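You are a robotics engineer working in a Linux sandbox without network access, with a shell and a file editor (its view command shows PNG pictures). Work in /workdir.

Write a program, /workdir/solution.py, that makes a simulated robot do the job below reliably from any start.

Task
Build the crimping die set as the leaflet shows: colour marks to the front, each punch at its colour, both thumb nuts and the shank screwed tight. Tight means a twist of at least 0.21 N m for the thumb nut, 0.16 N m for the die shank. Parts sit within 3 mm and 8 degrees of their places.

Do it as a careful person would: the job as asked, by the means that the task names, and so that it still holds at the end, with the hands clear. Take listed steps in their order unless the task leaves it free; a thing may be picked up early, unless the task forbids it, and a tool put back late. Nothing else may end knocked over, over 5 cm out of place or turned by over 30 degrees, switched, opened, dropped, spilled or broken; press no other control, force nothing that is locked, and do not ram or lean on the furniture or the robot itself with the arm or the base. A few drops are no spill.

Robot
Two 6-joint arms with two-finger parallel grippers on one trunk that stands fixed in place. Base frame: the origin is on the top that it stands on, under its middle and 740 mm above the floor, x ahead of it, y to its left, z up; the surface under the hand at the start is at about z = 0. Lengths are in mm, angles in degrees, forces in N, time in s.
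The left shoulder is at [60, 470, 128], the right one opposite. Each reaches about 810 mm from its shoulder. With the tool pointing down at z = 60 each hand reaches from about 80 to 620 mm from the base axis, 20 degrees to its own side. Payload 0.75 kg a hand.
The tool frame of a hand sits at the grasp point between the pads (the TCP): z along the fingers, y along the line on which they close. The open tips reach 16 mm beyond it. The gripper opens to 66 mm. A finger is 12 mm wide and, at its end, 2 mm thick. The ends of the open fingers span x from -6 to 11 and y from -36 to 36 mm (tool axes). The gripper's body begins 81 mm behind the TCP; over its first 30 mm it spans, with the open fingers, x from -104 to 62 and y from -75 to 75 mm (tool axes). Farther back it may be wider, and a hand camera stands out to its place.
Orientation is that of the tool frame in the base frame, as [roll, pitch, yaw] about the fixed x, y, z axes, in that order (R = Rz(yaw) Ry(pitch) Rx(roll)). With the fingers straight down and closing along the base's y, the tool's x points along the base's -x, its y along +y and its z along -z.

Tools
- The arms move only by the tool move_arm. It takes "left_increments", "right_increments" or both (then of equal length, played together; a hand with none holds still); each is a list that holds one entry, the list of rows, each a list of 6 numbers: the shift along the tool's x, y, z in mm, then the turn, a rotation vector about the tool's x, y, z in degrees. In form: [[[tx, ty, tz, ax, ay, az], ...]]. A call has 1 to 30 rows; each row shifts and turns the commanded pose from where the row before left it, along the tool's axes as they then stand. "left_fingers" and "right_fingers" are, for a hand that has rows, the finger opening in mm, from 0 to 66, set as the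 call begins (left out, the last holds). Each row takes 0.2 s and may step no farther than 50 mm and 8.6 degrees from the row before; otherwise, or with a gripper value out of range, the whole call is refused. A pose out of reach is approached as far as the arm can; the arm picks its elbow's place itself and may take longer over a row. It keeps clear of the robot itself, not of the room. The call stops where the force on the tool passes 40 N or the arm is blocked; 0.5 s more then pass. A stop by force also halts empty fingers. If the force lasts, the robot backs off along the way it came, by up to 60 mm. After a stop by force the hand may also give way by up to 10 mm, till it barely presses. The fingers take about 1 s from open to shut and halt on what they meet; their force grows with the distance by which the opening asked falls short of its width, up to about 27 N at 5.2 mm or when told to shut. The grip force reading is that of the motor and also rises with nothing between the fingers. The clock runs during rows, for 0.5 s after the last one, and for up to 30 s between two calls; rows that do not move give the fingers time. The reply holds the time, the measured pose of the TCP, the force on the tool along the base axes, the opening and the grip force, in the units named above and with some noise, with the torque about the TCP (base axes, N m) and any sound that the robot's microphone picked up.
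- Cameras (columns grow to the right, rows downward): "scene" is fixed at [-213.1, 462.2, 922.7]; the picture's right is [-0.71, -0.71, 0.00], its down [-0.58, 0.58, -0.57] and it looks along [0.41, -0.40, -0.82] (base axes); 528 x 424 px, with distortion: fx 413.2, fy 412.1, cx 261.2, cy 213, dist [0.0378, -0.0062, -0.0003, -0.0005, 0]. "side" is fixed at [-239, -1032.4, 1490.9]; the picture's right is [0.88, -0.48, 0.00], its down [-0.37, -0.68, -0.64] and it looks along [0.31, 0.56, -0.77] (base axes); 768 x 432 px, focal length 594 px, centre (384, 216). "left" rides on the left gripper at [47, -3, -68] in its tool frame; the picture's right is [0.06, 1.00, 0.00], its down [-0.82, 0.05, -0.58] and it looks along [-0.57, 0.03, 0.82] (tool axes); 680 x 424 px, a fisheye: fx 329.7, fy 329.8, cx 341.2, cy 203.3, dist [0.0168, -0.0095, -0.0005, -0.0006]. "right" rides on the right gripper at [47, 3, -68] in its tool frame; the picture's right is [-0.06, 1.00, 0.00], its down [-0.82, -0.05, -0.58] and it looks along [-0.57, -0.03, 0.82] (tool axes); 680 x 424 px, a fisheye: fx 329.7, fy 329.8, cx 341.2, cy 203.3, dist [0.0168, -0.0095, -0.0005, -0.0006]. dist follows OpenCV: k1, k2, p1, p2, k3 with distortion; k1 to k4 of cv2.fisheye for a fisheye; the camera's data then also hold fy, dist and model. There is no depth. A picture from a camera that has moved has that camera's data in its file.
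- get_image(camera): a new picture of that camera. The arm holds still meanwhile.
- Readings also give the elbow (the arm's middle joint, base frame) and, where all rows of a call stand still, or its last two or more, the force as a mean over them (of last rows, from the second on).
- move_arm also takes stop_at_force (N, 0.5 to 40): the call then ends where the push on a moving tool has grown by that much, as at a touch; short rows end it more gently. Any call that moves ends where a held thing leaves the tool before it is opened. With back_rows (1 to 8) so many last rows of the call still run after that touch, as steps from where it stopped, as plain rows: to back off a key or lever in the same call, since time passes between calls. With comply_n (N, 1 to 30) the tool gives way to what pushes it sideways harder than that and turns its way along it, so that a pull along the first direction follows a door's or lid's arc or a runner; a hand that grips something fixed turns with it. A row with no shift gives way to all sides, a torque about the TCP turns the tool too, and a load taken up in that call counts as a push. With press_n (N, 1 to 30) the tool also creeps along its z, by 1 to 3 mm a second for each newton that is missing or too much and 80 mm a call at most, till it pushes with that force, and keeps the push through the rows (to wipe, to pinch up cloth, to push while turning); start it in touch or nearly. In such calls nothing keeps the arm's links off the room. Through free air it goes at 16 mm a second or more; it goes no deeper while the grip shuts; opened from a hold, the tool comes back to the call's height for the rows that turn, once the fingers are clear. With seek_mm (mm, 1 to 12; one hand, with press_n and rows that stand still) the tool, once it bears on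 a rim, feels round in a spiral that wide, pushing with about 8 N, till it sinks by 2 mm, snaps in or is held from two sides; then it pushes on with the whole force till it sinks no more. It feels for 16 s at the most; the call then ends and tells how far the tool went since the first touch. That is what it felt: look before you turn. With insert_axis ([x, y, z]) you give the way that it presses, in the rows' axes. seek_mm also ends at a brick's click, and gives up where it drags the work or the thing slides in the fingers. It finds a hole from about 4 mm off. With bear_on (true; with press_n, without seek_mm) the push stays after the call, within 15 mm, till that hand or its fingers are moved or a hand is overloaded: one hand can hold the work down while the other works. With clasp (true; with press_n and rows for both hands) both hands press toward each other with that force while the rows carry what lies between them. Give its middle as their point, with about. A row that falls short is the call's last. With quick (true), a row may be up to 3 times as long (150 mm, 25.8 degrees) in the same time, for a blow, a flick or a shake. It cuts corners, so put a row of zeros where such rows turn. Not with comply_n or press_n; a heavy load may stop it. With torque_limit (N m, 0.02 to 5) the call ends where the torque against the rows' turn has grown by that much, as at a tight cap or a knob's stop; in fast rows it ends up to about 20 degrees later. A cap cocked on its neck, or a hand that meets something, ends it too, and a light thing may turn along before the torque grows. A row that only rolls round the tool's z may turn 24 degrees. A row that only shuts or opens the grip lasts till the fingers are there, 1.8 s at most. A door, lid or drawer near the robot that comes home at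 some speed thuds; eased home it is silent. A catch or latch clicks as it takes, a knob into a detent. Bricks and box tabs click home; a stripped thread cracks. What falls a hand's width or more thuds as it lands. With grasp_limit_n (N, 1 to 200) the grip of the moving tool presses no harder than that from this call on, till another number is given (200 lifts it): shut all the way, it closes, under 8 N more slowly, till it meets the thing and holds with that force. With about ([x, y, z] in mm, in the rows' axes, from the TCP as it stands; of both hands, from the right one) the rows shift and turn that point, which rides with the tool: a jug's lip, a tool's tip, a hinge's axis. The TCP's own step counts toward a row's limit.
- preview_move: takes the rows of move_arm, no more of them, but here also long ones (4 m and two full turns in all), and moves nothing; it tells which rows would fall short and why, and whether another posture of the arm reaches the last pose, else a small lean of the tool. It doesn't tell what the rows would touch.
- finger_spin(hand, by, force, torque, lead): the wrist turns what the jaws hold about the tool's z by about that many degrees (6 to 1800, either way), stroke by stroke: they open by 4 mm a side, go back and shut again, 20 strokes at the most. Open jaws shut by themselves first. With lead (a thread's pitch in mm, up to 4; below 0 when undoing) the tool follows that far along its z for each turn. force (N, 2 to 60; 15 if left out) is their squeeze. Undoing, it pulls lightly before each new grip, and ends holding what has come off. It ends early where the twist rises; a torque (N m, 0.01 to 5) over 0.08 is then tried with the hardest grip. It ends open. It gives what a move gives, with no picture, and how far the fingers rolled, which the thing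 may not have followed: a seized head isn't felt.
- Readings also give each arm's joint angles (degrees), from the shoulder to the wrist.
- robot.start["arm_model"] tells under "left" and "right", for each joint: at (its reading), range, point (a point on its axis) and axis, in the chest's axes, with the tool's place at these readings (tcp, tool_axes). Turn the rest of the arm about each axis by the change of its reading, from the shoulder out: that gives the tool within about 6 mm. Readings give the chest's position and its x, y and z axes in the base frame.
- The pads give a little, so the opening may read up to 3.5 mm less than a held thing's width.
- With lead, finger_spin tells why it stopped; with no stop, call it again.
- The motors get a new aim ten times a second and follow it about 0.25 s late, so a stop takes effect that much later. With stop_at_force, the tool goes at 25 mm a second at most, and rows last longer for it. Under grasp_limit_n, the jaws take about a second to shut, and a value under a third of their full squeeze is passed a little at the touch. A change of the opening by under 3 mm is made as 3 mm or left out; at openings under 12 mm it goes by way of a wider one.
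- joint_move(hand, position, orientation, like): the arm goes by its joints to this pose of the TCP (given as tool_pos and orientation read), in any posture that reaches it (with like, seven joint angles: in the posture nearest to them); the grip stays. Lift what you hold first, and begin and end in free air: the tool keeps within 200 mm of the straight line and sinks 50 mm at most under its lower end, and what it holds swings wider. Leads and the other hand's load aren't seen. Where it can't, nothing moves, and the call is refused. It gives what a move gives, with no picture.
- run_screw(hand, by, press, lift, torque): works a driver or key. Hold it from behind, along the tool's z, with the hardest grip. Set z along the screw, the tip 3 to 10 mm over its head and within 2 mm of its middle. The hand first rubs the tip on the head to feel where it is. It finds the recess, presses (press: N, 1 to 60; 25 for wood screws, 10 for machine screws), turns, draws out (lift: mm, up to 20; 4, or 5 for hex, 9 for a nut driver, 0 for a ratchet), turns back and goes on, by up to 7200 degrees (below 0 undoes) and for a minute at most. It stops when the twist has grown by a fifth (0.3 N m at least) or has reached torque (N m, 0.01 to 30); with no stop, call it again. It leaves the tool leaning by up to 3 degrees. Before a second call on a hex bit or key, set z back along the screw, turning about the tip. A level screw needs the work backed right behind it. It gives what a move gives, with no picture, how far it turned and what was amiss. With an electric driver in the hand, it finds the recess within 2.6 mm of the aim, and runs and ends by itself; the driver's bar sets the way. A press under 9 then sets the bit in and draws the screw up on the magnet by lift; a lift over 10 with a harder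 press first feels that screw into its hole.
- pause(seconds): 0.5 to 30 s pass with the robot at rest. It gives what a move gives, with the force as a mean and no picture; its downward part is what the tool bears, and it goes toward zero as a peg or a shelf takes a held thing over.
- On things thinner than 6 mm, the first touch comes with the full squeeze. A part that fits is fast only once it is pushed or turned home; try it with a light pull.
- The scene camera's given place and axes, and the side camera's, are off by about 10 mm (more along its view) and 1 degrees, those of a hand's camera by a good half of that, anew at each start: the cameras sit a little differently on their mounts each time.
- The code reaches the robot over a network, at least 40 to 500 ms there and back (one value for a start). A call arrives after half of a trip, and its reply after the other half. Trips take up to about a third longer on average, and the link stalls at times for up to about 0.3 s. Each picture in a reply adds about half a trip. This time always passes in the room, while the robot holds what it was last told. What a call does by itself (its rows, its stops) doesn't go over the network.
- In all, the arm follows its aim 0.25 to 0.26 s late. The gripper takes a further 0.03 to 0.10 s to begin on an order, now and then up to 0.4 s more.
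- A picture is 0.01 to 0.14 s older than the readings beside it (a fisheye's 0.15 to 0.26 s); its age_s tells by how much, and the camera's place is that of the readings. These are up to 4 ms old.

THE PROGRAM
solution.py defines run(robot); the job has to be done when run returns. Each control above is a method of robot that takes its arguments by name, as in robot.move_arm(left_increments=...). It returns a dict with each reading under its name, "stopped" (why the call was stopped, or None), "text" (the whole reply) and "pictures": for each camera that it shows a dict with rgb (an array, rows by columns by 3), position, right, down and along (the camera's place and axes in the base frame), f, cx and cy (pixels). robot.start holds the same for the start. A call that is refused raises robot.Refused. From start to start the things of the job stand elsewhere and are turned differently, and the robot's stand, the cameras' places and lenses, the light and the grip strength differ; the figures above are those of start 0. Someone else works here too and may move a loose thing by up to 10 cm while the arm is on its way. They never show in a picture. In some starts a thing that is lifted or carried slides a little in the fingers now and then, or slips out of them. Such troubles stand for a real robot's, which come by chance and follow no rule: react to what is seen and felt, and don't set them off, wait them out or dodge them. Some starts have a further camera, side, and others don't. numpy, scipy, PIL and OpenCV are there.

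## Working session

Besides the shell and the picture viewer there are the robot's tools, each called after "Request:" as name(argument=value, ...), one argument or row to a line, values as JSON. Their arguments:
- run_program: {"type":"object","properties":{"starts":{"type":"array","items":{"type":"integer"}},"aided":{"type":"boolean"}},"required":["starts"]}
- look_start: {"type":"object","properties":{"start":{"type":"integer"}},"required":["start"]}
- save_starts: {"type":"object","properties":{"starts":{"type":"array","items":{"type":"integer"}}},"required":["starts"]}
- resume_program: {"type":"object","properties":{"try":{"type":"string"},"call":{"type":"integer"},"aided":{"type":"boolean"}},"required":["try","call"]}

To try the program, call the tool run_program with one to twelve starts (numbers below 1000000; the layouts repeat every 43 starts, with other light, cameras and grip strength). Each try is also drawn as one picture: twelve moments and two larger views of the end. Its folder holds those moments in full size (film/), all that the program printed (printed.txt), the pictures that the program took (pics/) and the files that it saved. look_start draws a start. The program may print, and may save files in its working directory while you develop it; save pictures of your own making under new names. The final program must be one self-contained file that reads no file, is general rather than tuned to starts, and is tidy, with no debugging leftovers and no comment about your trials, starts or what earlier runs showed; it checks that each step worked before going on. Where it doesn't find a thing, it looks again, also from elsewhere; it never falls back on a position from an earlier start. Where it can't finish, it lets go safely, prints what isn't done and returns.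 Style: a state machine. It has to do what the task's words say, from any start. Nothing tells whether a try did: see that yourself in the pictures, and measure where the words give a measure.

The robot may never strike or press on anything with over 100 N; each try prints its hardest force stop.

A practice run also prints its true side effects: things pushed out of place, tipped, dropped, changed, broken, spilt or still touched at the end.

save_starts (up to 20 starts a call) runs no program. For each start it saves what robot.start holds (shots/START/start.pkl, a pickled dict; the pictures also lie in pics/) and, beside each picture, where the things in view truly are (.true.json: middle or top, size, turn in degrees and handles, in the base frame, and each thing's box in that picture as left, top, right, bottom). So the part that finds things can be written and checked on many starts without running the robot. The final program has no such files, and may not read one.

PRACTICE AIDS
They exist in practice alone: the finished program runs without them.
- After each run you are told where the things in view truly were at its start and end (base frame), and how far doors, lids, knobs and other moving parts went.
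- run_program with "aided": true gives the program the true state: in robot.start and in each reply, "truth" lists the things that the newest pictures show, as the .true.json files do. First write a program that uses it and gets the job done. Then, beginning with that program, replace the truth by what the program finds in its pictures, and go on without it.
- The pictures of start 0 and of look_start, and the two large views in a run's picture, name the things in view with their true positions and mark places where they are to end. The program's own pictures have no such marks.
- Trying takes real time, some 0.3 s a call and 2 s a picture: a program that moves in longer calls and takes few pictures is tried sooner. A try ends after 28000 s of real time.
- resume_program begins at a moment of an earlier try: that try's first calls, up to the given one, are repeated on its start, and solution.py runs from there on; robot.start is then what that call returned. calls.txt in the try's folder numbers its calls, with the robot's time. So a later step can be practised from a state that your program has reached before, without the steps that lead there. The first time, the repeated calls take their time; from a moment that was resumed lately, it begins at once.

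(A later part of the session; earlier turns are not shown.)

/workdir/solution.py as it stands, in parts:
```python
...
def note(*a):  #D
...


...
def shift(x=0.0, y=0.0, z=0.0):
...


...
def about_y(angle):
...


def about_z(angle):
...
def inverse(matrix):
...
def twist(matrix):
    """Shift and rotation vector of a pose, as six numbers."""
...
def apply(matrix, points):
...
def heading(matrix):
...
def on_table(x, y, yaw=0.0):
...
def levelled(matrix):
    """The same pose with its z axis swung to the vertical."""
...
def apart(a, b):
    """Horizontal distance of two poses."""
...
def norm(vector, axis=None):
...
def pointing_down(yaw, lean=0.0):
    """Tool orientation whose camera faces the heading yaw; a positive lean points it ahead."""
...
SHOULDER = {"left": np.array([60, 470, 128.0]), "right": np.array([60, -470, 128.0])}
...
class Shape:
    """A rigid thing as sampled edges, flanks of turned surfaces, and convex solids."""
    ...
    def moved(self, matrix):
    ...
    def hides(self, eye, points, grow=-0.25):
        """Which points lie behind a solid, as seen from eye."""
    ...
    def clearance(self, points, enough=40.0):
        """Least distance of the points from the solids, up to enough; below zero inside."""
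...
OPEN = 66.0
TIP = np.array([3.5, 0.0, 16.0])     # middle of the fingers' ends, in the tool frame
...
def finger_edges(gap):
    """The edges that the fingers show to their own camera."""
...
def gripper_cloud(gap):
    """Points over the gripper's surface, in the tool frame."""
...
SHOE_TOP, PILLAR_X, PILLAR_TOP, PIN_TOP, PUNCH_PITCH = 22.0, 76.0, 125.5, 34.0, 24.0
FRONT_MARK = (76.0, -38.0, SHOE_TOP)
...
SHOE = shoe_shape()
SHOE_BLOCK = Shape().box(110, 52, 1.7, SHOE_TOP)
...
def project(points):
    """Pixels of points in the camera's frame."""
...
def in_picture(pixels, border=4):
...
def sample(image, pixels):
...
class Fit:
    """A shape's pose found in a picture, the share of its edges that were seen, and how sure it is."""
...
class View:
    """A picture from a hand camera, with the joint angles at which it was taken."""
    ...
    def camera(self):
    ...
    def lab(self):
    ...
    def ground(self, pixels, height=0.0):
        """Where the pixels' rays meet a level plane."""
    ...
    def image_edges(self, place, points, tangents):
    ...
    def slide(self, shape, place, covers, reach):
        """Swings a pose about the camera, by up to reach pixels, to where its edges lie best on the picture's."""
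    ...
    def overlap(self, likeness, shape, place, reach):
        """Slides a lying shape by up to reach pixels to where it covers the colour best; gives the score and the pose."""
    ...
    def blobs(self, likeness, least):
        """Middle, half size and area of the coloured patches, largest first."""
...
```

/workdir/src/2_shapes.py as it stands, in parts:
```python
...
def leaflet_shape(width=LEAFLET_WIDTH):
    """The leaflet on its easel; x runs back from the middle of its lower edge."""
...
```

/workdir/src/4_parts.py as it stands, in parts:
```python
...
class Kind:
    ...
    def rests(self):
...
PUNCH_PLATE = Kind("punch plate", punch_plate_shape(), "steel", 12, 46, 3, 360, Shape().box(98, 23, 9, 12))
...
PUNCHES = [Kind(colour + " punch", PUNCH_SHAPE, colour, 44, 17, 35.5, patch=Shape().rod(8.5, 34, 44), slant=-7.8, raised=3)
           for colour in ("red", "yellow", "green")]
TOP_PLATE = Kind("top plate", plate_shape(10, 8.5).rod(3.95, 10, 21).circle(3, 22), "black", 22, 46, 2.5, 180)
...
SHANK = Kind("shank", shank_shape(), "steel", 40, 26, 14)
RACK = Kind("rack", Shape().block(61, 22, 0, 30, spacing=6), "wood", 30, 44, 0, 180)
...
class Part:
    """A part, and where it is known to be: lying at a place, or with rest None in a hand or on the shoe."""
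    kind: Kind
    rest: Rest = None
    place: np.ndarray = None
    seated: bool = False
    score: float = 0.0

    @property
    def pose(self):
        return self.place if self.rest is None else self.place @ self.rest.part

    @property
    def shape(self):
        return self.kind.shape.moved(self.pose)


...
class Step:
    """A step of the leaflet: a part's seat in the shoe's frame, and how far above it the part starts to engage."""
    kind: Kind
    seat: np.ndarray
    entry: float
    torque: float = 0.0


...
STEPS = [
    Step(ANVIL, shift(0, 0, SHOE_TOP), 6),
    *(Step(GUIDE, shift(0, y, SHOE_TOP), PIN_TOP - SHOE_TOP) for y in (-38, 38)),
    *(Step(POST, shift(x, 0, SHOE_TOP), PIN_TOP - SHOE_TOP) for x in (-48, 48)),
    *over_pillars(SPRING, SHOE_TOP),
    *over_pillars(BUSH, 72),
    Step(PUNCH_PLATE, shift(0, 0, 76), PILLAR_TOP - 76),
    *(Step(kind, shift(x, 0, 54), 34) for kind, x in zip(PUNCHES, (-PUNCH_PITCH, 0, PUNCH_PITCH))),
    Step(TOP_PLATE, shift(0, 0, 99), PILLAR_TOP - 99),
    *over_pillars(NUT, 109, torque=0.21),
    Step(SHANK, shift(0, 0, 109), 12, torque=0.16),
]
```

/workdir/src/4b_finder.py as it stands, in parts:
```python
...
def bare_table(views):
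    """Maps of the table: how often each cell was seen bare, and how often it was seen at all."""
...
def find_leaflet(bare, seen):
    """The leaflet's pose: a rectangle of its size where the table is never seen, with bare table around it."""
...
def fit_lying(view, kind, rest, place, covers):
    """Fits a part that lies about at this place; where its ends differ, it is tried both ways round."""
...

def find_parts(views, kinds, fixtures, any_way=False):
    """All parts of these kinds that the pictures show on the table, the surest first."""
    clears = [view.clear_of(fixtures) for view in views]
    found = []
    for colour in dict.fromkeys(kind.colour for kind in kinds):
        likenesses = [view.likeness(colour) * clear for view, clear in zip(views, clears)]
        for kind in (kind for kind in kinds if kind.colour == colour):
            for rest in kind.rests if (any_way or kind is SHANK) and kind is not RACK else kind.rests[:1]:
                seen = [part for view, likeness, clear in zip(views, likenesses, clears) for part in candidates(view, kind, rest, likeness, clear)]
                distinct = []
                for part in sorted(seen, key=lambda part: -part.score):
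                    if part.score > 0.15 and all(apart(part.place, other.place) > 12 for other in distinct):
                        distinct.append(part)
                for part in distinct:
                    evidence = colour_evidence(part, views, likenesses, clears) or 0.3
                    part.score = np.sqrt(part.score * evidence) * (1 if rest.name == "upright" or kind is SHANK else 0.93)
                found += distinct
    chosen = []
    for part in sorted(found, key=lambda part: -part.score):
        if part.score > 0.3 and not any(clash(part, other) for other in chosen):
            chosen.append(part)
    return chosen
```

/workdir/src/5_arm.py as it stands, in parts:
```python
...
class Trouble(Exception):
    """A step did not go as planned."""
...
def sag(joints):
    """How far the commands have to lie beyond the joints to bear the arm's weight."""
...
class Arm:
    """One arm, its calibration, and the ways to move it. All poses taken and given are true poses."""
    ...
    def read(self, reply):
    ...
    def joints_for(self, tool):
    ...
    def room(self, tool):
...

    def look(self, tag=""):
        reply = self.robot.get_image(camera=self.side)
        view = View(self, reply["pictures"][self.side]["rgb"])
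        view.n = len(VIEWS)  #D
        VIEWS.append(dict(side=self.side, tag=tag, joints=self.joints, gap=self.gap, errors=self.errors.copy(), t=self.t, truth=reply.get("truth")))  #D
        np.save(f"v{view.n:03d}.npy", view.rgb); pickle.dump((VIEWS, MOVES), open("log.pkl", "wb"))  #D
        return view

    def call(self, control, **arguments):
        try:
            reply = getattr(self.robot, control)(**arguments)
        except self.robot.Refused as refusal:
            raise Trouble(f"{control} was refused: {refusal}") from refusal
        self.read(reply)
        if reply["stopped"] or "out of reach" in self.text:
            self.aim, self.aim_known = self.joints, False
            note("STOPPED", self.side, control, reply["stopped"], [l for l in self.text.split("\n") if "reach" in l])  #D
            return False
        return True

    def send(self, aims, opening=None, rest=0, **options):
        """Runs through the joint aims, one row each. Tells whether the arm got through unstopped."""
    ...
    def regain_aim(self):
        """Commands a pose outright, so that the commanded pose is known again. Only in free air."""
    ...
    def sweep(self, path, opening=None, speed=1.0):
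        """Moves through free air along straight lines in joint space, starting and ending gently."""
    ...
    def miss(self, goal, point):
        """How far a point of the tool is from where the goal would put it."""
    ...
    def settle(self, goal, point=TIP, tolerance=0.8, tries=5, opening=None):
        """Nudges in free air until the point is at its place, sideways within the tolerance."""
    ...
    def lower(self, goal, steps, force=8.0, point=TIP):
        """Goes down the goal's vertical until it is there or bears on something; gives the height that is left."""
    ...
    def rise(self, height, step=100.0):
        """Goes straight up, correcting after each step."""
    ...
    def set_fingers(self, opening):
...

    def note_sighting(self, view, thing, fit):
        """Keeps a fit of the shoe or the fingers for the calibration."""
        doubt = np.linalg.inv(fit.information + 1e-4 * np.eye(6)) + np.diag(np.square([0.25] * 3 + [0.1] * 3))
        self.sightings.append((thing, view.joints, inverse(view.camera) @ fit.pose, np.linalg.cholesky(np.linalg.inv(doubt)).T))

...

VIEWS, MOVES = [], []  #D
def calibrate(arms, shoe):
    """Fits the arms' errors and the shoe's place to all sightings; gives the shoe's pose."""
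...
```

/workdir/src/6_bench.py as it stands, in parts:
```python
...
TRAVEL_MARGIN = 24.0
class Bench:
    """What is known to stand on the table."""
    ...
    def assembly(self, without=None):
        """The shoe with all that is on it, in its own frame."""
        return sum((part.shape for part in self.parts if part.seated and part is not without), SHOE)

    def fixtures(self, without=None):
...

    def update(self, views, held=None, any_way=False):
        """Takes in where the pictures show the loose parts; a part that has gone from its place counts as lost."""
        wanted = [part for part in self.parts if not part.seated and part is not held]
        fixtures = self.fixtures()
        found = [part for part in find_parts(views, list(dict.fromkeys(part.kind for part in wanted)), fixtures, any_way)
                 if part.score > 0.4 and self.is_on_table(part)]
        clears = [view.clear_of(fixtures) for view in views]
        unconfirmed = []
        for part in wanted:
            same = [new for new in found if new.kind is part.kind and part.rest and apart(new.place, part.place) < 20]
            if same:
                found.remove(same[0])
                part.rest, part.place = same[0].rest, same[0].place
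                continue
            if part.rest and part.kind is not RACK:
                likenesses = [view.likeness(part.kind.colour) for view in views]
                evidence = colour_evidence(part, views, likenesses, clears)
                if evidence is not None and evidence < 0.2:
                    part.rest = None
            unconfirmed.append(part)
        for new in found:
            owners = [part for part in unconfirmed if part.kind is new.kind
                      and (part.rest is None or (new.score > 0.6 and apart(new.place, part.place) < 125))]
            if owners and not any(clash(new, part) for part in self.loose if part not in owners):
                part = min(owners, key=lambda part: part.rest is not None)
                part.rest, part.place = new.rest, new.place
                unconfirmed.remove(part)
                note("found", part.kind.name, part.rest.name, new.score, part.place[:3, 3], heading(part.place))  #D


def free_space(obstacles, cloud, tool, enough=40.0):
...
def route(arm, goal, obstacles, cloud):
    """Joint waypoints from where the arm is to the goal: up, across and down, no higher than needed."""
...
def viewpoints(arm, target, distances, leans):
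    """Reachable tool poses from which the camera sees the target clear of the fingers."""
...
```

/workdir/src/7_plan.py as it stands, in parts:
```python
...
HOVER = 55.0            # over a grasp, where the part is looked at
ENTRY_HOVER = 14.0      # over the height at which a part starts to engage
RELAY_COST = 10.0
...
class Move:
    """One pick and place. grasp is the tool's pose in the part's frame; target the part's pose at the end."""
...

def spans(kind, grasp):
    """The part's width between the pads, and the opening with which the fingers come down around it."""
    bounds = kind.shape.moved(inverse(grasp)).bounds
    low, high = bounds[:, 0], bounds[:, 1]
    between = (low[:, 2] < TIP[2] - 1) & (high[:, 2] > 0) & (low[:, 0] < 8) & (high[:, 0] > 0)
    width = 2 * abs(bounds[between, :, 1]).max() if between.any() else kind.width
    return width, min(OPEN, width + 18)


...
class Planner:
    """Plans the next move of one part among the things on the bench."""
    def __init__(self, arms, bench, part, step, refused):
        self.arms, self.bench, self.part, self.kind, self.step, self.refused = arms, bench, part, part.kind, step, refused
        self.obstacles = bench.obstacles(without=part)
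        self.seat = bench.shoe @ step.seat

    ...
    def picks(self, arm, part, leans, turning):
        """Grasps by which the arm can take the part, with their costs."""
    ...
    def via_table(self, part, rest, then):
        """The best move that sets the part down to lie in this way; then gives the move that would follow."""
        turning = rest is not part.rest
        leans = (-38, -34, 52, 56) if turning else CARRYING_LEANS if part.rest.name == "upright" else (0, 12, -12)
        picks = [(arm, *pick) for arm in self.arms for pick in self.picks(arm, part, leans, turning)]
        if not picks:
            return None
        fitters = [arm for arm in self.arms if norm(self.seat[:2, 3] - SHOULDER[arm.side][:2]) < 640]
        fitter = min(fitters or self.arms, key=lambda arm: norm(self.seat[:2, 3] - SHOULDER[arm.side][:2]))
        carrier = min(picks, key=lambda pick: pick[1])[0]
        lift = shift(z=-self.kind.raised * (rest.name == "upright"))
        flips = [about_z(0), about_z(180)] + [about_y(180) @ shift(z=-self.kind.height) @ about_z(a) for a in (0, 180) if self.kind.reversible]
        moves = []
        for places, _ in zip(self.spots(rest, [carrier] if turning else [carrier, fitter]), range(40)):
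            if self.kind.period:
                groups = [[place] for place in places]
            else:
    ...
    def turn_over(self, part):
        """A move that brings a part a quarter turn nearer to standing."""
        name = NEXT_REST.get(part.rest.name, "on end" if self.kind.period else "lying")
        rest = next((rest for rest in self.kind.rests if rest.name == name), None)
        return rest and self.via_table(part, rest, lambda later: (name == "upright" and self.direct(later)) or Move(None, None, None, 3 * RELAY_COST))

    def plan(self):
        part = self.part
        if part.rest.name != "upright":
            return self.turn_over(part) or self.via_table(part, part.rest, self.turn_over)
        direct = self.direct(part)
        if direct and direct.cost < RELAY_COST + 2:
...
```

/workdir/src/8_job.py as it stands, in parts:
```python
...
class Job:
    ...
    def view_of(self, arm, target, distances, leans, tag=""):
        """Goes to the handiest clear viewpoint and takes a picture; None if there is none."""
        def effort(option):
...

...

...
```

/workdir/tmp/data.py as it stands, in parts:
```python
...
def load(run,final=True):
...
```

View /workdir/start0/pics/000_scene.png

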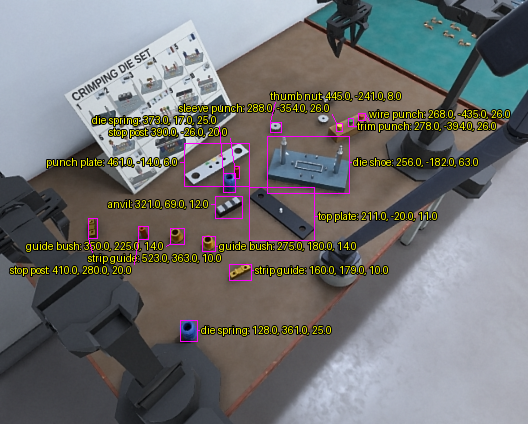

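```bash
cd /workdir && python - <<'EOF'
import re
def sub(path, a, b, n=1):
    s=open(path).read(); assert a in s, (path,a); open(path,'w').write(s.replace(a,b,n))
sub('src/4b_finder.py','def find_parts(views, kinds, fixtures, any_way=False):\n    """All parts of these kinds that the pictures show on the table, the surest first."""',
 'def find_parts(views, kinds, fixtures, any_way=()):\n    """All parts of these kinds that the pictures show on the table, the surest first; those in any_way may have fallen over."""')
sub('src/4b_finder.py','for rest in kind.rests if (any_way or kind is SHANK) and kind is not RACK else kind.rests[:1]:','for rest in kind.rests if kind in any_way or kind is SHANK else kind.rests[:1]:')
sub('src/6_bench.py','def update(self, views, held=None, any_way=False):','def update(self, views, held=None, any_way=()):')
sub('src/4_parts.py','''    """A step of the leaflet: a part's seat in the shoe's frame, and how far above it the part starts to engage."""
    kind: Kind
    seat: np.ndarray
    entry: float
    torque: float = 0.0
''','''    """A step of the leaflet: a part and its seat in the shoe's frame."""
    kind: Kind
    seat: np.ndarray
    entry: float            # height over the seat at which the part starts to engage
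    torque: float = 0.0     # that it has to be screwed to, in N m
    host: Kind = None       # the part that takes it, if not the shoe
    snug: float = None      # a lower height at which the fit gets close
''')
sub('src/4_parts.py','Step(PUNCH_PLATE, shift(0, 0, 76), PILLAR_TOP - 76),','Step(PUNCH_PLATE, shift(0, 0, 76), PILLAR_TOP - 76, snug=23),')
sub('src/4_parts.py','Step(kind, shift(x, 0, 54), 34)','Step(kind, shift(x, 0, 54), 34, host=PUNCH_PLATE)')
sub('src/4_parts.py','12, torque=0.16)','12, torque=0.16, host=TOP_PLATE)')
sub('src/4_parts.py','''    seated: bool = False
    score''','''    step: "Step" = None     # the step that put it on the shoe; its place is then in the shoe's frame
    score''')
s=open('src/6_bench.py').read().replace('part.seated and','part.step and'); open('src/6_bench.py','w').write(s)
# planner: placing is shared by relays and by putting a held part down
s=open('src/7_plan.py').read()
s=s.replace('''        picks = [(arm, *pick) for arm in self.arms for pick in self.picks(arm, part, leans, turning)]
        if not picks:
            return None
''','''        picks = [(arm, *pick) for arm in self.arms for pick in self.picks(arm, part, leans, turning)]
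        return self.placing(picks, rest, turning, then) if picks else None

    def placing(self, picks, rest, turning, then):
''')
s=s.replace('''    def plan(self):
''','''    def put_down(self, arm, grasp):
        """A move that sets the held part down in any way that its grasp allows."""
        moves = (self.placing([(arm, 0, grasp, 0)], rest, rest.name != "upright", any_move) for rest in self.kind.rests)
        return next((move for move in moves if move), None)

    def put_aside(self, blocked):
        """A move that takes the part away from one that it blocks."""
        return self.via_table(self.part, self.part.rest, lambda later: apart(later.place, blocked.place) > 130 and any_move(later))

    def plan(self):
''')
s=s.replace('''def spans(kind''','''def any_move(_):
    return Move(None, None, None, 3 * RELAY_COST)


def spans(kind''').replace('or Move(None, None, None, 3 * RELAY_COST))','or any_move(later))')
s=s.replace("self.seat = bench.shoe @ step.seat","self.seat = bench.shoe @ step.seat")
open('src/7_plan.py','w').write(s)
EOF
cat > src/8_cell.py <<'EOF'
# ---------------------------------------------------------------- looking and getting about

SURVEY_SPOTS = ((230, 350), (400, 350), (520, 300), (500, 90), (370, 110), (230, 100), (80, 110), (90, 280))


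def finger_offset(view):
    """Where, within 16 mm of their supposed place, the dark fingers stand out best from the picture."""
    edges, bright = finger_edges(view.gap).edges, cv2.GaussianBlur(view.lab[..., 0], (0, 0), 2)
    pixels, normals = view.image_edges(view.tool, edges[:, :3], edges[:, 3:])
    middles = np.repeat(pixels.reshape(2, -1, 2).mean(1), len(pixels) // 2, axis=0)
    outward = normals * np.sign(((pixels - middles) * normals).sum(1, keepdims=True))
    offsets = np.array(list(product(np.arange(-16, 17, 1.6), repeat=3)))
    pixels = project(apply(inverse(view.arm.mount), edges[:, :3] + offsets[:, None]))
    contrast = sample(bright, pixels + 5 * outward) - sample(bright, pixels - 5 * outward)
    return offsets[np.clip(contrast, -15, 15).mean(1).argmax()]


def guess_shoe(view, assembly, covers):
    """Looks for the shoe by its colour and edges, without a hint of its place."""
    likeness, best = view.likeness("shoe"), Fit(np.eye(4))
    for middle, _, _ in view.blobs(likeness, 1500)[:2]:
        x, y, _ = view.ground(middle, SHOE_TOP)
        options = [view.overlap(likeness, SHOE_BLOCK, on_table(x, y, yaw), 40) for yaw in range(0, 180, 6)]
        score, place = max(options, key=lambda option: option[0])
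        if score > 0.35:
            place = view.overlap(likeness, SHOE_BLOCK, place, 10)[1]
            fit = view.fit(assembly, place, covers, (25, 25, 25, 6, 6, 6), (9, 7, 5, 4, 3, 2, 1.5, 1.2, 1.2))
            best = max(best, fit, key=lambda fit: fit.support * fit.count)
    return best


def front_vote(view, shoe):
    """How much brighter the place of the shoe's white front mark is than the place opposite."""
    spots = apply(shoe, [FRONT_MARK, np.multiply(FRONT_MARK, (-1, -1, 1))])
    pixels = view.pixels(spots)
    if not (in_picture(pixels) * sample(view.open_pixels, pixels)).all() or SHOE.moved(shoe).hides(view.camera[:3, 3], spots + (0, 0, 3), 2).any():
        return 0.0
    front, back = sample(cv2.GaussianBlur(view.lab[..., 0], (0, 0), 1.5), pixels)
    return front - back


class Cell:
    """Both arms at the bench, one working at a time, and what is in the working hand."""

    def __init__(self, robot):
        self.arms = [Arm(robot, "right"), Arm(robot, "left")]
        self.bench = Bench()
        self.arm = self.arms[1]
        self.load = None            # the part in the hand
        self.held = np.eye(4)       # its pose in the tool frame

    def use(self, arm):
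        if arm is not self.arm:
            self.park()
            self.arm = arm

    def park(self):
        self.travel(shift(330, SHOULDER[self.arm.side][1], 230) @ pointing_down(0), OPEN)

    def cloud(self):
        """Points over the hand and its load, in the tool frame."""
        if self.load:
            return np.vstack([gripper_cloud(self.arm.gap), apply(self.held, self.load.kind.shape.cloud)])
        return np.vstack([gripper_cloud(OPEN), gripper_cloud(min(self.arm.gap, 40))])

    def travel(self, goal, opening=None):
        arm = self.arm
        if not arm.aim_known:
            arm.regain_aim()
        arm.sweep(route(arm, goal, self.bench.obstacles(), self.cloud()), None if self.load else opening, 0.7 if self.load else 1)

    def view_of(self, arm, target, distances=(350, 420), leans=(-12, 0, 12)):
        """Goes to the handiest clear viewpoint and takes a picture; None if there is none."""
        def effort(option):
            tool, distance, lean = option
            return abs(arm.joints_for(tool) - arm.joints) @ (1, 1, 1, 0.7, 0.7, 0.4) / 4 + 40 * distances.index(distance) + 25 * leans.index(lean)

        obstacles, cloud = self.bench.obstacles(), self.cloud()
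        for tool, _, _ in sorted(viewpoints(arm, np.array(target, float), distances, leans), key=effort):
            if free_space(obstacles, cloud, tool) > TRAVEL_MARGIN + 5:
                self.use(arm)
                self.travel(tool, OPEN)
                return arm.look()
        return None

    def nearest_arm(self, point):
        return min(self.arms, key=lambda arm: norm(point[:2] - SHOULDER[arm.side][:2]))

    def survey(self):
        """Pictures of the whole table."""
        views = (self.view_of(arm, (x, np.copysign(y, SHOULDER[arm.side][1]), 0)) for arm in self.arms for x, y in SURVEY_SPOTS)
        return [view for view in views if view]

    def covers(self, view):
        """The fingers and their load."""
        return view.covers() + self.load.kind.shape.moved(view.tool @ self.held) if self.load else view.covers()

    def sight_fingers(self, arm, views):
        """Finds how the camera sits on the hand, from the mean of its pictures, in which only the fingers are sharp."""
        view = View(arm, np.mean([view.rgb for view in views if view.arm is arm], axis=0))
        tool = view.tool
        fit = view.fit(finger_edges(view.gap), tool, Shape(), (12, 12, 12, 0.7, 0.7, 0.7), (6, 4, 3, 2, 1.5, 1.2), tool @ shift(*finger_offset(view)))
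        note("fingers", arm.side, fit.support, twist(inverse(tool) @ fit.pose))  #D
        if fit.support < 0.6:
            raise Trouble(f"the {arm.side} camera does not show its fingers")
        arm.note_sighting(view, "fingers", fit)
        calibrate([arm], np.eye(4))

    def sight_shoe(self, view):
        """Adds the shoe in this picture to the calibration; tells whether it was seen well."""
        shoe, covers = self.bench.shoe, view.covers()
        fit = view.fit(SHOE, shoe, covers, (15, 15, 15, 4, 4, 4), (5, 4, 3, 2, 1.5, 1.2, 1.2), view.slide(SHOE, shoe, covers, 24))
        if fit.support < 0.8 and (guess := guess_shoe(view, SHOE, covers)).support > fit.support and apart(guess.pose, shoe) < 90:
            place = guess.pose @ about_z(180 * (guess.pose[:3, 0] @ shoe[:3, 0] < 0))
            fit = view.fit(SHOE, place, covers, (15, 15, 15, 4, 4, 4), (1.5, 1.2))
        note("shoe", view.n, view.arm.side, fit.support, fit.count, twist(inverse(shoe) @ fit.pose))  #D
        if fit.support > 0.7 and fit.count > 150:
            view.arm.note_sighting(view, "shoe", fit)
            self.bench.shoe = calibrate(self.arms, shoe)
            return True
        return False

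    def circle_shoe(self, arm):
        """Pictures of the shoe from postures that differ as much as they can."""
        obstacles, cloud = self.bench.obstacles(), gripper_cloud(OPEN)
        options = [(arm.joints_for(tool), tool, distance)
                   for tool, distance, _ in viewpoints(arm, self.bench.shoe[:3, 3] + (0, 0, 30), (250, 300, 360, 440), (-25, -10, 5, 20, 35))
                   if tool[2, 3] > 150 and free_space(obstacles, cloud, tool, 60) > 50]
        if not options:
            raise Trouble(f"the {arm.side} camera cannot get a view of the shoe")
        chosen = [min(options, key=lambda option: option[2] + abs(option[0][3:] - (0, 70, 0)).sum())]
        for _ in range(7):
            chosen.append(max(options, key=lambda option: min(norm((option[0] - q) * (1, 1, 1, 1, 1, 0.6)) for q, _, _ in chosen) - option[2] / 6))
        self.use(arm)
        while chosen:
            _, tool, _ = chosen.pop(int(np.argmin([abs(q - arm.joints).max() for q, _, _ in chosen])))
            self.travel(tool)
            yield arm.look()

    def calibrate_on_shoe(self, survey):
        """Finds the shoe, the arms' errors and the shoe's front; gives the pictures taken for it."""
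        bluest = sorted(survey, key=lambda view: -view.likeness("shoe").sum())[:5]
        fit = max((guess_shoe(view, SHOE, view.covers()) for view in bluest), key=lambda fit: fit.support * fit.count)
        if fit.support < 0.55:
            raise Trouble("the shoe was not found")
        self.bench.shoe = on_table(*fit.pose[:2, 3], heading(fit.pose))
        views, missed = [], []
        for arm in self.arms[::-1]:
            for view in self.circle_shoe(arm):
                views.append(view)
                if not self.sight_shoe(view):
                    missed.append(view)
        for view in survey + missed:
            if in_picture(view.pixels(self.bench.shoe[:3, 3]), 40):
                self.sight_shoe(view)
        if min(len(arm.sightings) for arm in self.arms) < 4:
            raise Trouble("the shoe was not seen well enough to calibrate the arms")
        votes = [front_vote(view, self.bench.shoe) for view in views]
        note("front", np.array(votes))  #D
        if sum(votes) < 0:
            self.bench.shoe = self.bench.shoe @ about_z(180)
            for arm in self.arms:
                arm.sightings.clear()
        return views

    def sight_part(self, view, part):
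        """Refines the place of a part on the table; tells whether it is there."""
        kind, rest = part.kind, part.rest
        others = sum((other.shape for other in self.bench.loose if other is not part), self.bench.fixtures())
        covers = view.covers() + others
        score, place = view.overlap(view.likeness(kind.colour), rest.patch, part.place, 24)
        fits = [fit_lying(view, kind, rest, start, covers) for start in (part.place, place, view.slide(rest.shape, part.place, covers, 16))]
        fit = max(fits, key=lambda fit: fit.support)
        note("  part", view.n, kind.name, rest.name, score, fit.support, fit.count, twist(inverse(part.place) @ fit.pose))  #D
        if score < 0.3 or fit.support < 0.45:
            return False
        part.place = levelled(fit.pose)
        return True

    def sight_load(self, view):
        """Refines how the part sits between the fingers; tells whether it is seen there."""
        pinch = shift(*TIP - (0, 0, 4))
        shape, place, covers = self.load.kind.shape.moved(inverse(pinch) @ self.held), view.tool @ pinch, view.covers()
        doubt = 3, 0.6, 3, 1.5, 4, 1.5
        best = view.fit(shape, place, covers, doubt, (5, 3, 2, 1.5, 1.2, 1.2))
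        if best.support < 0.6:
            for x, z, tilt in product((0, -4, 4), (0, 4, 8), (0, -10, 10)):
                fit = view.fit(shape, place @ pose((x, 0, z), (0, tilt, 0)), covers, doubt, (8, 5, 3, 2, 1.5, 1.2))
                best = fit if fit.support > best.support + 0.08 else best
        note("  load", view.n, best.support, best.count, twist(inverse(place) @ best.pose))  #D
        if best.support < 0.4:
            return False
        self.held = pinch @ inverse(place) @ best.pose @ inverse(pinch) @ self.held
        return True

    def sight_assembly(self, view, shoe, without=None):
        """The shoe's pose as this picture shows it, starting from a guess."""
        assembly, covers = self.bench.assembly(without), self.covers(view)
        if without:
            covers += without.shape.moved(shoe)
        doubt = 3, 3, 2, 0.5, 0.5, 1.5
        fit = view.fit(assembly, shoe, covers, doubt, (4, 3, 2, 1.5, 1.2, 1.2))
        if fit.support < 0.6:
            fit = max(fit, view.fit(assembly, view.slide(assembly, shoe, covers, 30), covers, doubt), key=lambda fit: fit.support)
        note("  shoe", view.n, fit.support, fit.count, twist(inverse(shoe) @ fit.pose))  #D
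        if fit.support < 0.42:
            return None
        self.bench.shoe = on_table(*fit.pose[:2, 3], heading(fit.pose))
        return fit.pose

    def sight_seated(self, view, shoe, part, doubt):
        """Fits one part on the shoe; the fit's pose is in the shoe's frame."""
        covers = self.covers(view) + self.bench.assembly(without=part).moved(shoe)
        fit = view.fit(part.kind.shape, shoe @ part.place, covers, doubt, (3, 2, 1.5, 1.2, 1.2))
        fit.pose = inverse(shoe) @ fit.pose
        note("  seated", view.n, part.kind.name, fit.support, fit.count, twist(inverse(part.step.seat) @ fit.pose))  #D
        return fit

    def find_shoe_again(self):
        """Looks for a shoe that is no longer where it was."""
        bench = self.bench
        for arm, leans in product([self.arm] if self.load else self.arms, ((0, -12), (12, 24))):
            view = self.view_of(arm, bench.shoe[:3, 3] + (0, 0, 30), (330, 400, 470), leans)
            fit = view and guess_shoe(view, bench.assembly(), self.covers(view))
            if fit and fit.support > 0.5:
                bench.shoe = on_table(*fit.pose[:2, 3], heading(fit.pose) + 180 * (fit.pose[:3, 0] @ bench.shoe[:3, 0] < 0))
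                return
        raise Trouble("the shoe was not found again")


EOF
rm src/8_job.py
cat > src/9_job.py <<'EOF'
# ---------------------------------------------------------------- the job

TRIES = 6                   # setbacks allowed within one step of the leaflet
THREAD_PITCH = 1.5


class Job:
    """The state machine. Each state is a method that returns the next state, or raises Trouble."""

    def __init__(self, robot):
        self.cell = Cell(robot)
        self.bench = self.cell.bench
        self.step = self.part = self.move = None
        self.shoe = None            # the shoe's pose as the working arm last saw it
        self.setbacks = 0
        self.refused = []           # postures that did not work
        self.tight = set()

    @property
    def arm(self):
        return self.cell.arm

    def open_steps(self):
        done = [part.step for part in self.bench.parts if part.step]
        return [step for step in STEPS if step not in done or (step.torque and step not in self.tight)]

    def run(self):
        state = self.survey
        while state:
            note(f"== {state.__name__} t={self.arm.t:.0f} calls={CALLS[0]}")  #D
            try:
                state = state()
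            except Trouble as trouble:
                print(f"{state.__name__}: {trouble}")
                note("TROUBLE", trouble)  #D
                self.setbacks += 1
                if self.setbacks > STOP_AFTER: break  #D
                state = None if state == self.finish else self.recover if self.setbacks <= TRIES else self.finish
        missing = [step.kind.name for step in self.open_steps()]
        print("Not done: " + ", ".join(missing) if missing else "The die set is built.")

    def survey(self):
        cell, bench = self.cell, self.bench
        views = cell.survey()
        for arm in cell.arms:
            arm.sightings.clear()
            cell.sight_fingers(arm, views)
        closer = cell.calibrate_on_shoe(views)
        bare, seen = bare_table(views + closer)
        leaflet = find_leaflet(bare, seen)
        if leaflet is not None:
            bench.leaflet = leaflet_shape().moved(leaflet)
        bench.bare = bare
        bench.update(views)
        pickle.dump((self.bench.shoe, {a.side: a.errors for a in cell.arms}), open("cal.pkl", "wb"))  #D
        return self.choose

    def choose(self):
        """Picks the next part and plans its move; like parts may take each other's seats."""
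        steps = self.open_steps()
        if not steps:
            return self.finish
        if STOP_AT == len(STEPS) - len(steps): return None  #D
        self.step = steps[0]
        parts = [part for part in self.bench.loose if part.kind is self.step.kind]
        if not parts:
            return self.search
        options = [(self.planner(part, step).plan(), part, step) for part in parts for step in steps if step.kind is part.kind]
        options = [option for option in options if option[0]] or self.clearing(parts)
        if not options:
            raise Trouble(f"no way to move the {self.step.kind.name}")
        self.move, self.part, self.step = min(options, key=lambda option: option[0].cost)
        note("plan", self.part.kind.name, self.part.rest.name, self.part.place[:2, 3], self.move.arm.side, self.move.cost, self.move.rest and self.move.rest.name, self.move.target[:3, 3], self.move.arm.joints_for(self.move.target @ self.move.grasp))  #D
        return self.approach

    def planner(self, part, step):
        return Planner(self.cell.arms, self.bench, part, step, self.refused)

    def clearing(self, blocked):
        """A move that takes away a neighbour of one of the blocked parts."""
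        pairs = [(other.shape.clearance(part.shape.cloud, 90), other, part)
                 for part in blocked for other in self.bench.loose if other is not part and other.kind is not RACK]
        for space, other, part in sorted(pairs, key=lambda pair: pair[0]):
            if space < 90 and (move := self.planner(other, self.step).put_aside(part)):
                return [(move, other, self.step)]
        return []

    def search(self):
        """Looks for a missing part: about where it was last known to be, then over the whole table."""
        kind = self.step.kind
        near = [part.place[:2, 3] + offset for part in self.bench.parts if part.kind is kind and part.place is not None and not part.step
                for offset in ((0, 0), (-90, 0), (0, 110), (0, -110))]
        for x, y in near + [(x, side * y) for side in (-1, 1) for x, y in SURVEY_SPOTS]:
            spot = np.array([x, y, 0.0])
            view = self.cell.view_of(self.cell.nearest_arm(spot), spot, (290, 350, 420), ((-12, 0, 12), (12, 0, -12))[self.setbacks % 2])
            if view:
                self.bench.update([view], any_way=[kind])
                if any(part.kind is kind for part in self.bench.loose):
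                    return self.choose
        raise Trouble(f"the {kind.name} was not found")

    def approach(self):
        """Brings the open fingers over the part, and looks twice that it lies as planned."""
        cell, part, move = self.cell, self.part, self.move
        planned, opening = part.pose, spans(part.kind, move.grasp)[1]
        cell.use(move.arm)
        cell.travel(shift(z=HOVER) @ planned @ move.grasp, OPEN)
        if not cell.sight_part(self.arm.look(), part):
            part.rest = None
            self.setbacks += 0.5
            return self.choose
        change = twist(inverse(planned) @ part.pose)
        if norm(change[:3]) > 9 or norm(change[3:]) > 12:
            self.setbacks += 0.5
            return self.choose
        over = np.vstack(part.shape.corners)[:, 2].max() - apply(part.pose @ move.grasp, TIP)[2] + 6
        self.arm.settle(shift(z=min(over, 22)) @ part.pose @ move.grasp if over < 22 else shift(z=over) @ part.pose @ move.grasp, tolerance=2, opening=opening)
        if not cell.sight_part(self.arm.look(), part):
            raise Trouble(f"the {part.kind.name} is no longer seen under the fingers")
        self.arm.settle(shift(z=over) @ part.pose @ move.grasp, tolerance=0.6 if self.step.torque else 1)
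        return self.grasp

    def grasp(self):
        arm, part = self.arm, self.part
        width, opening = spans(part.kind, self.move.grasp)
        left = arm.lower(part.pose @ self.move.grasp, lambda left: 6 if left > 7 else 3.5, force=6)
        if left > 3.5:
            raise Trouble(f"the fingers met something beside the {part.kind.name}")
        arm.set_fingers(0)
        note("  gap", arm.gap, width, arm.grip, twist(inverse(part.pose @ self.move.grasp) @ arm.tool))  #D
        if not -4.5 < arm.gap - width < 1.5:
            arm.set_fingers(opening)
            raise Trouble(f"the fingers did not close on the {part.kind.name}")
        held = inverse(arm.tool) @ part.pose
        planned = inverse(self.move.grasp)
        planned[[0, 2], 3] = held[[0, 2], 3]
        self.cell.load, self.cell.held, self.grip_gap = part, planned, arm.gap
        part.place, part.rest = part.pose, None
        return self.lift

    def lift(self):
        if self.part.kind in PUNCHES:
            self.arm.rise(30, step=6)
        else:
            self.arm.rise(8)
        self.arm.rise(35)
        self.check_load(self.arm.look())
        return self.set_down if self.move.rest else self.align

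    def check_load(self, view):
        """Takes in how the part sits in the fingers, and raises Trouble if it has left them."""
        cell = self.cell
        if self.arm.gap < 3:
            cell.load.place, cell.load = view.tool, None
            raise Trouble(f"the {self.part.kind.name} slipped out of the fingers")
        if not cell.sight_load(view):
            raise Trouble(f"the {self.part.kind.name} does not sit in the fingers as it should")

    def set_down(self):
        cell, arm, part, move = self.cell, self.arm, self.part, self.move
        cell.travel(shift(z=35) @ move.target @ inverse(cell.held))
        self.check_load(arm.look())
        goal, middle = move.target @ inverse(cell.held), apply(cell.held, (0, 0, part.kind.height / 2))
        arm.settle(shift(z=8) @ goal, middle, tolerance=1.5)
        left = arm.lower(shift(z=-4) @ goal, lambda left: 2.5, force=4, point=middle) - 4
        if left > 5:
            raise Trouble(f"the {part.kind.name} met something over the table")
        self.let_go()
        place = move.target @ inverse(move.rest.part)
        if abs(place[2, 2] - 1) > 0.01:
            place = move.target @ about_y(180) @ shift(z=-part.kind.height) @ inverse(move.rest.part)
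        part.rest, part.place = move.rest, on_table(*place[:2, 3], heading(place))
        self.back_off(50)
        return self.choose

    def let_go(self):
        self.arm.relax()
        self.arm.set_fingers(self.arm.gap + 11)
        self.cell.load = None

    def back_off(self, height):
        self.arm.rise(16, step=8)
        self.arm.rise(height - 16)

    def seat_tool(self):
        """The tool's pose that would put the held part in its seat."""
        return self.shoe @ self.seat @ inverse(self.cell.held)

    def sight_seat(self):
        """Takes a picture, and measures in it both the held part and its seat."""
        cell, view = self.cell, self.arm.look()
        self.check_load(view)
        self.shoe = cell.sight_assembly(view, self.shoe)
        if self.shoe is None:
            raise Trouble("the shoe is not where it was")
        for host in (part for part in self.bench.parts if part.kind is self.step.host):
            fit = cell.sight_seated(view, self.shoe, host, (0.7, 0.7, 0.7, 0.4, 0.4, 0.5))
            if fit.support > 0.5:
                self.shoe = self.shoe @ fit.pose @ inverse(host.step.seat)

    def align(self):
        """Brings the held part over its seat, looking from ever nearer."""
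        cell, arm, step = self.cell, self.arm, self.step
        self.shoe = self.bench.shoe
        self.seat = step.seat @ about_z(heading(inverse(self.shoe @ step.seat) @ self.move.target))
        heights = np.linspace(max(PILLAR_TOP + 8 - step.seat[2, 3], step.entry + 32), step.entry + ENTRY_HOVER, 6)
        cell.travel(shift(z=next((z for z in heights if arm.room(shift(z=z) @ self.seat_tool()) > 1), heights[-1])) @ self.seat_tool())
        self.sight_seat()
        arm.settle(shift(z=step.entry + 7) @ self.seat_tool(), cell.held[:3, 3], tolerance=1.5)
        self.sight_seat()
        arm.settle(shift(z=step.entry + 3) @ self.seat_tool(), cell.held[:3, 3], tolerance=0.4)
        if step.snug:
            arm.lower(shift(z=step.snug + 3) @ self.seat_tool(), lambda left: 6, point=cell.held[:3, 3])
            self.sight_seat()
            arm.settle(shift(z=step.snug + 2.5) @ self.seat_tool(), cell.held[:3, 3], tolerance=0.35)
        return self.screw if step.torque else self.insert

    def insert(self):
        arm, step, foot = self.arm, self.step, self.cell.held[:3, 3]
        close = step.snug or step.entry
        left = arm.lower(shift(z=-2) @ self.seat_tool(), lambda left: 2.5 if left > close - 3 or left < 8 else 7, point=foot) - 2
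        note("  left", left)  #D
        if left > 2.5:
            self.arm.look()  #D
            arm.seek()
            left = -arm.miss(self.seat_tool(), foot)[2]
            note("  seek", left, arm.miss(self.seat_tool(), foot), arm.text[-300:])  #D
        if left > 2.5:
            self.arm.look()  #D
            raise Trouble(f"the {step.kind.name} sticks {left:.0f} mm over its seat")
        return self.release

    def screw(self):
        arm, step, foot = self.arm, self.step, self.cell.held[:3, 3]
        left = arm.lower(self.seat_tool(), lambda left: 1.5, force=5, point=foot)
        note("  left", left)  #D
        self.arm.look()  #D
        for _ in range(3):
            arm.call("finger_spin", hand=arm.side, by=720, torque=step.torque * 1.5, lead=THREAD_PITCH)
            note("  spin", arm.miss(self.seat_tool(), foot), arm.gap, arm.text[:300], arm.text[-300:])  #D
            self.arm.look()  #D
        self.tight.add(step)
        return self.release

    def release(self):
        part = self.part
        self.let_go()
        part.step, part.place = self.step, self.seat
        self.back_off(45)
        return self.verify

    def verify(self):
        cell, part, view = self.cell, self.part, self.arm.look()
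        shoe = cell.sight_assembly(view, self.shoe, without=part)
        if shoe is not None:
            cell.sight_seated(view, shoe, part, (1.5, 1.5, 3, 3, 3, 3))
        self.setbacks = 0
        return self.choose

    def recover(self):
        return self.finish

    def finish(self):
        self.cell.park()


STOP_AT, STOP_AFTER = 99, 0  #D
def run(robot):
    Job(robot).run()
EOF
python - <<'EOF'
def sub(path, a, b, n=1):
    s=open(path).read(); assert a in s, (path,a); open(path,'w').write(s.replace(a,b,n))
p='/workdir/src/5_arm.py'
sub(p,'''    def note_sighting(''','''    def relax(self):
        """Takes back whatever the command lies beyond the arm's place, so that nothing springs when the fingers open."""
        self.send([self.joints + sag(self.joints) + self.bias])

    def seek(self):
        """Lets the robot feel for the hole, straight down."""
        self.relax()
        self.send([], rest=2, press_n=10, seek_mm=3, insert_axis=(-self.tool[2, :3]).round(4).tolist())
        self.aim, self.aim_known = self.joints + sag(self.joints), False

    def note_sighting(''')
sub(p,'''    def look(self, tag=""):
        reply = self.robot.get_image(camera=self.side)
''','''    def look(self):
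        reply = self.robot.get_image(camera=self.side)
        CALLS[0] += 1  #D
''')
sub(p,'tag=tag, ','tag="", ')
sub(p,'''        try:
            reply = getattr''','''        CALLS[0] += 1  #D
        try:
            reply = getattr''')
sub(p,'VIEWS, MOVES = [], []  #D','VIEWS, MOVES, CALLS = [], [], [0]  #D')
EOF
python build.py && python build.py lib && python -c "import ast;ast.parse(open('solution.py').read())" && cat tmp/data.py && cat tmp/vs.py
```

```text
import sys,glob; sys.path.insert(0,'tmp')
from lib import *
import lib
from t import truth
KIND={'anvil':ANVIL,'strip guide':GUIDE,'stop post':POST,'die spring':SPRING,'guide bush':BUSH,'punch plate':PUNCH_PLATE,'wire punch':PUNCHES[0],'sleeve punch':PUNCHES[1],'trim punch':PUNCHES[2],'top plate':TOP_PLATE,'thumb nut':NUT}
class FArm(Arm):
    def __init__(s,side,err): s.side=side;s.errors=err;s.sightings=[];s.table=None
def load(run,final=True):
    d=glob.glob(f'runs/{run}')[0];V,M=pickle.load(open(d+'/log.pkl','rb'));shoe,err=pickle.load(open(d+'/cal.pkl','rb'))[:2];arms={k:FArm(k,e) for k,e in err.items()};views=[]
    for i,v in enumerate(V):
        a=arms[v['side']] if final else FArm(v['side'],v['errors']);a.joints=v['joints'];a.gap=v['gap'];w=View(a,np.load(f'{d}/v{i:03d}.npy'));w.n=i;w.tag=v['tag'];views.append(w)
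    Tr=truth(int(d.split('start')[1])%43);t=[t for t in Tr if t['name']=='die shoe'][0];W=on_table(*t['centre'][:2],t['yaw'])
    if W[:3,0]@shoe[:3,0]<0:shoe=shoe@about_z(180)
    D=shoe@inverse(W);things=[(KIND[t['name']],D@shift(z=round(t['foot_top_z'][0]))@on_table(*t['centre'][:2],t['yaw'])) for t in Tr if t['name'] in KIND]
    return views,shoe,things,arms
RUNS=['011_start0']+[f'012_start{s}' for s in(2,9,14,17,21)]
if __name__=='__main__':
    D={}
    for run in RUNS:
        views,shoe,things,_=load(run)
        for v in views[:16]:
            if run.endswith('14') and v.arm.side=='left':continue
            op=cv2.erode(v.open_pixels,np.ones((5,5)))>0;allm=np.zeros((424,680),np.uint8)
            for k,P in things+[(None,shoe)]:
                sh=SHOE_BLOCK if k is None else Shape().rod(8.5,34,44) if 'punch' in k.name and k is not PUNCH_PLATE else k.shape
                if not in_picture(v.pixels(P[:3,3]),-60) and k is not None:continue
                m=v.silhouette(sh,P,np.zeros(2),np.array([680,424]));allm|=m;m=(cv2.erode(m,np.ones((7,7),np.uint8))>0)&op
                x=v.tint[m]
                if len(x)>10:D.setdefault('shoe' if k is None else k.name,[]).append(x[np.random.randint(len(x),size=40)])
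            m=(cv2.dilate(allm,np.ones((9,9),np.uint8))==0)&(v.over_bench()>0)&op;x=v.tint[m];D.setdefault('rest',[]).append(x[np.random.randint(len(x),size=300)])
    col={'rest':(110,110,110),'shoe':(255,255,0),'anvil':(255,0,255),'strip guide':(0,170,170),'stop post':(0,120,255),'spring':(255,80,0),'guide bush':(0,110,110),'punch plate':(255,255,255),'red punch':(0,0,255),'yellow punch':(0,255,255),'green punch':(0,255,0),'top plate':(160,60,160),'thumb nut':(170,255,170)}
    a=np.zeros((640,700,3),np.uint8);b=np.zeros((640,700,3),np.uint8)
    for g in np.arange(-2,2.1,.5):
        for im in(a,b):
            cv2.line(im,(int(350+g*230),0),(int(350+g*230),640),(50,50,50));cv2.line(im,(0,int(260-g*200)),(700,int(260-g*200)),(50,50,50));cv2.putText(im,str(g),(int(350+g*230),635),0,.4,(255,255,255));cv2.putText(im,str(g),(0,int(260-g*200)),0,.4,(255,255,255))
    for k,c in col.items():
        x=np.vstack(D[k]);print(k,*[np.percentile(x[:,j],[10,50,90]).round(2).tolist() for j in range(3)])
        for l,r,bl in x[:: max(1,len(x)//(6000 if k=='rest' else 700))]:
            cv2.circle(a,(int(350+r*230),int(260-bl*200)),1,c,-1);cv2.circle(b,(int(350+(bl-r)*230),int(260-l*200)),1,c,-1)
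    cv2.imwrite('tmp/a.png',np.hstack([a,b]))
import sys,cv2,numpy as np,pickle,glob
# usage: vs.py run cols scale box idx
run,cols,sc=sys.argv[1],int(sys.argv[2]),float(sys.argv[3]);x0,y0,x1,y1=eval(sys.argv[4]);idx=eval(sys.argv[5])
d=glob.glob(f'runs/{run}*')[0];V=pickle.load(open(d+'/log.pkl','rb'))[0];ims=[]
for i in idx:
    im=np.ascontiguousarray(np.load(f'{d}/v{i:03d}.npy')[y0:y1,x0:x1,::-1][::-1,::-1]);im=cv2.resize(im,None,fx=sc,fy=sc,interpolation=cv2.INTER_CUBIC if sc>1 else cv2.INTER_AREA)
    cv2.putText(im,f"{i} {V[i]['side'][0]} {V[i]['tag']}",(5,18),0,0.55,(0,255,255),2);ims.append(im)
while len(ims)%cols: ims.append(ims[0]*0)
cv2.imwrite('tmp/a.png',np.vstack([np.hstack(ims[i:i+cols]) for i in range(0,len(ims),cols)]))
```

Request:
run_program(
  starts=[0],
)

```text
start 0: the program ran to its end; ended at 546 s after 399 calls; force stops 0; side effects: none; picture: runs/013_start0/film.png
truly, at the start (base frame, mm): die shoe middle [256.0, -182.0, 63.0], turned 32.0 degrees; anvil middle [321.0, 69.0, 12.0], turned -99.0 degrees; strip guide middle [160.0, 179.0, 10.0], turned 76.0 degrees; stop post middle [390.0, -26.0, 20.0], turned -41.0 degrees; die spring middle [373.0, 17.0, 25.0], turned 176.0 degrees; guide bush middle [350.0, 225.0, 14.0], turned -38.0 degrees; strip guide middle [523.0, 363.0, 10.0], turned 151.0 degrees; stop post middle [410.0, 280.0, 20.0], turned -51.0 degrees; die spring middle [128.0, 361.0, 25.0], turned -56.0 degrees; guide bush middle [275.0, 180.0, 14.0], turned 179.0 degrees; punch plate middle [461.0, -14.0, 6.0], turned 84.0 degrees; wire punch middle [268.0, -435.0, 26.0], turned -104.0 degrees; sleeve punch middle [288.0, -354.0, 26.0], turned -104.0 degrees; trim punch middle [278.0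, -394.0, 26.0], turned -104.0 degrees; top plate middle [211.0, -20.0, 11.0], turned -179.0 degrees; thumb nut middle [445.0, -241.0, 8.0], turned -76.0 degrees
truly, at the end (base frame, mm): die shoe middle [256.0, -182.0, 63.0], turned 32.0 degrees; anvil middle [257.0, -182.0, 34.0], turned 32.0 degrees; strip guide middle [236.0, -150.0, 32.0], turned -149.0 degrees; stop post middle [297.0, -157.0, 42.0], turned -104.0 degrees; die spring middle [359.0, 45.0, 15.0], turned -176.0 degrees; guide bush middle [350.0, 225.0, 14.0], turned -38.0 degrees; strip guide middle [276.0, -215.0, 32.0], turned -148.0 degrees; stop post middle [215.0, -207.0, 42.0], turned 31.0 degrees; die spring middle [128.0, 361.0, 25.0], turned -56.0 degrees; guide bush middle [275.0, 180.0, 14.0], turned 179.0 degrees; punch plate middle [461.0, -14.0, 6.0], turned 84.0 degrees; wire punch middle [268.0, -435.0, 26.0], turned -104.0 degrees; sleeve punch middle [288.0, -354.0, 26.0], turned -104.0 degrees; trim punch middle [278.0, -394.0, 26.0], turned -104.0 degrees; top plate middle [211.0, -20.0, 11.0], turned -179.0 degrees; thumb nut middle [445.0, -241.0, 8.0], turned -76.0 degrees
align: the right arm was stopped on its way
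Not done: spring, spring, guide bush, guide bush, punch plate, red punch, yellow punch, green punch, top plate, thumb nut, thumb nut, shank
```

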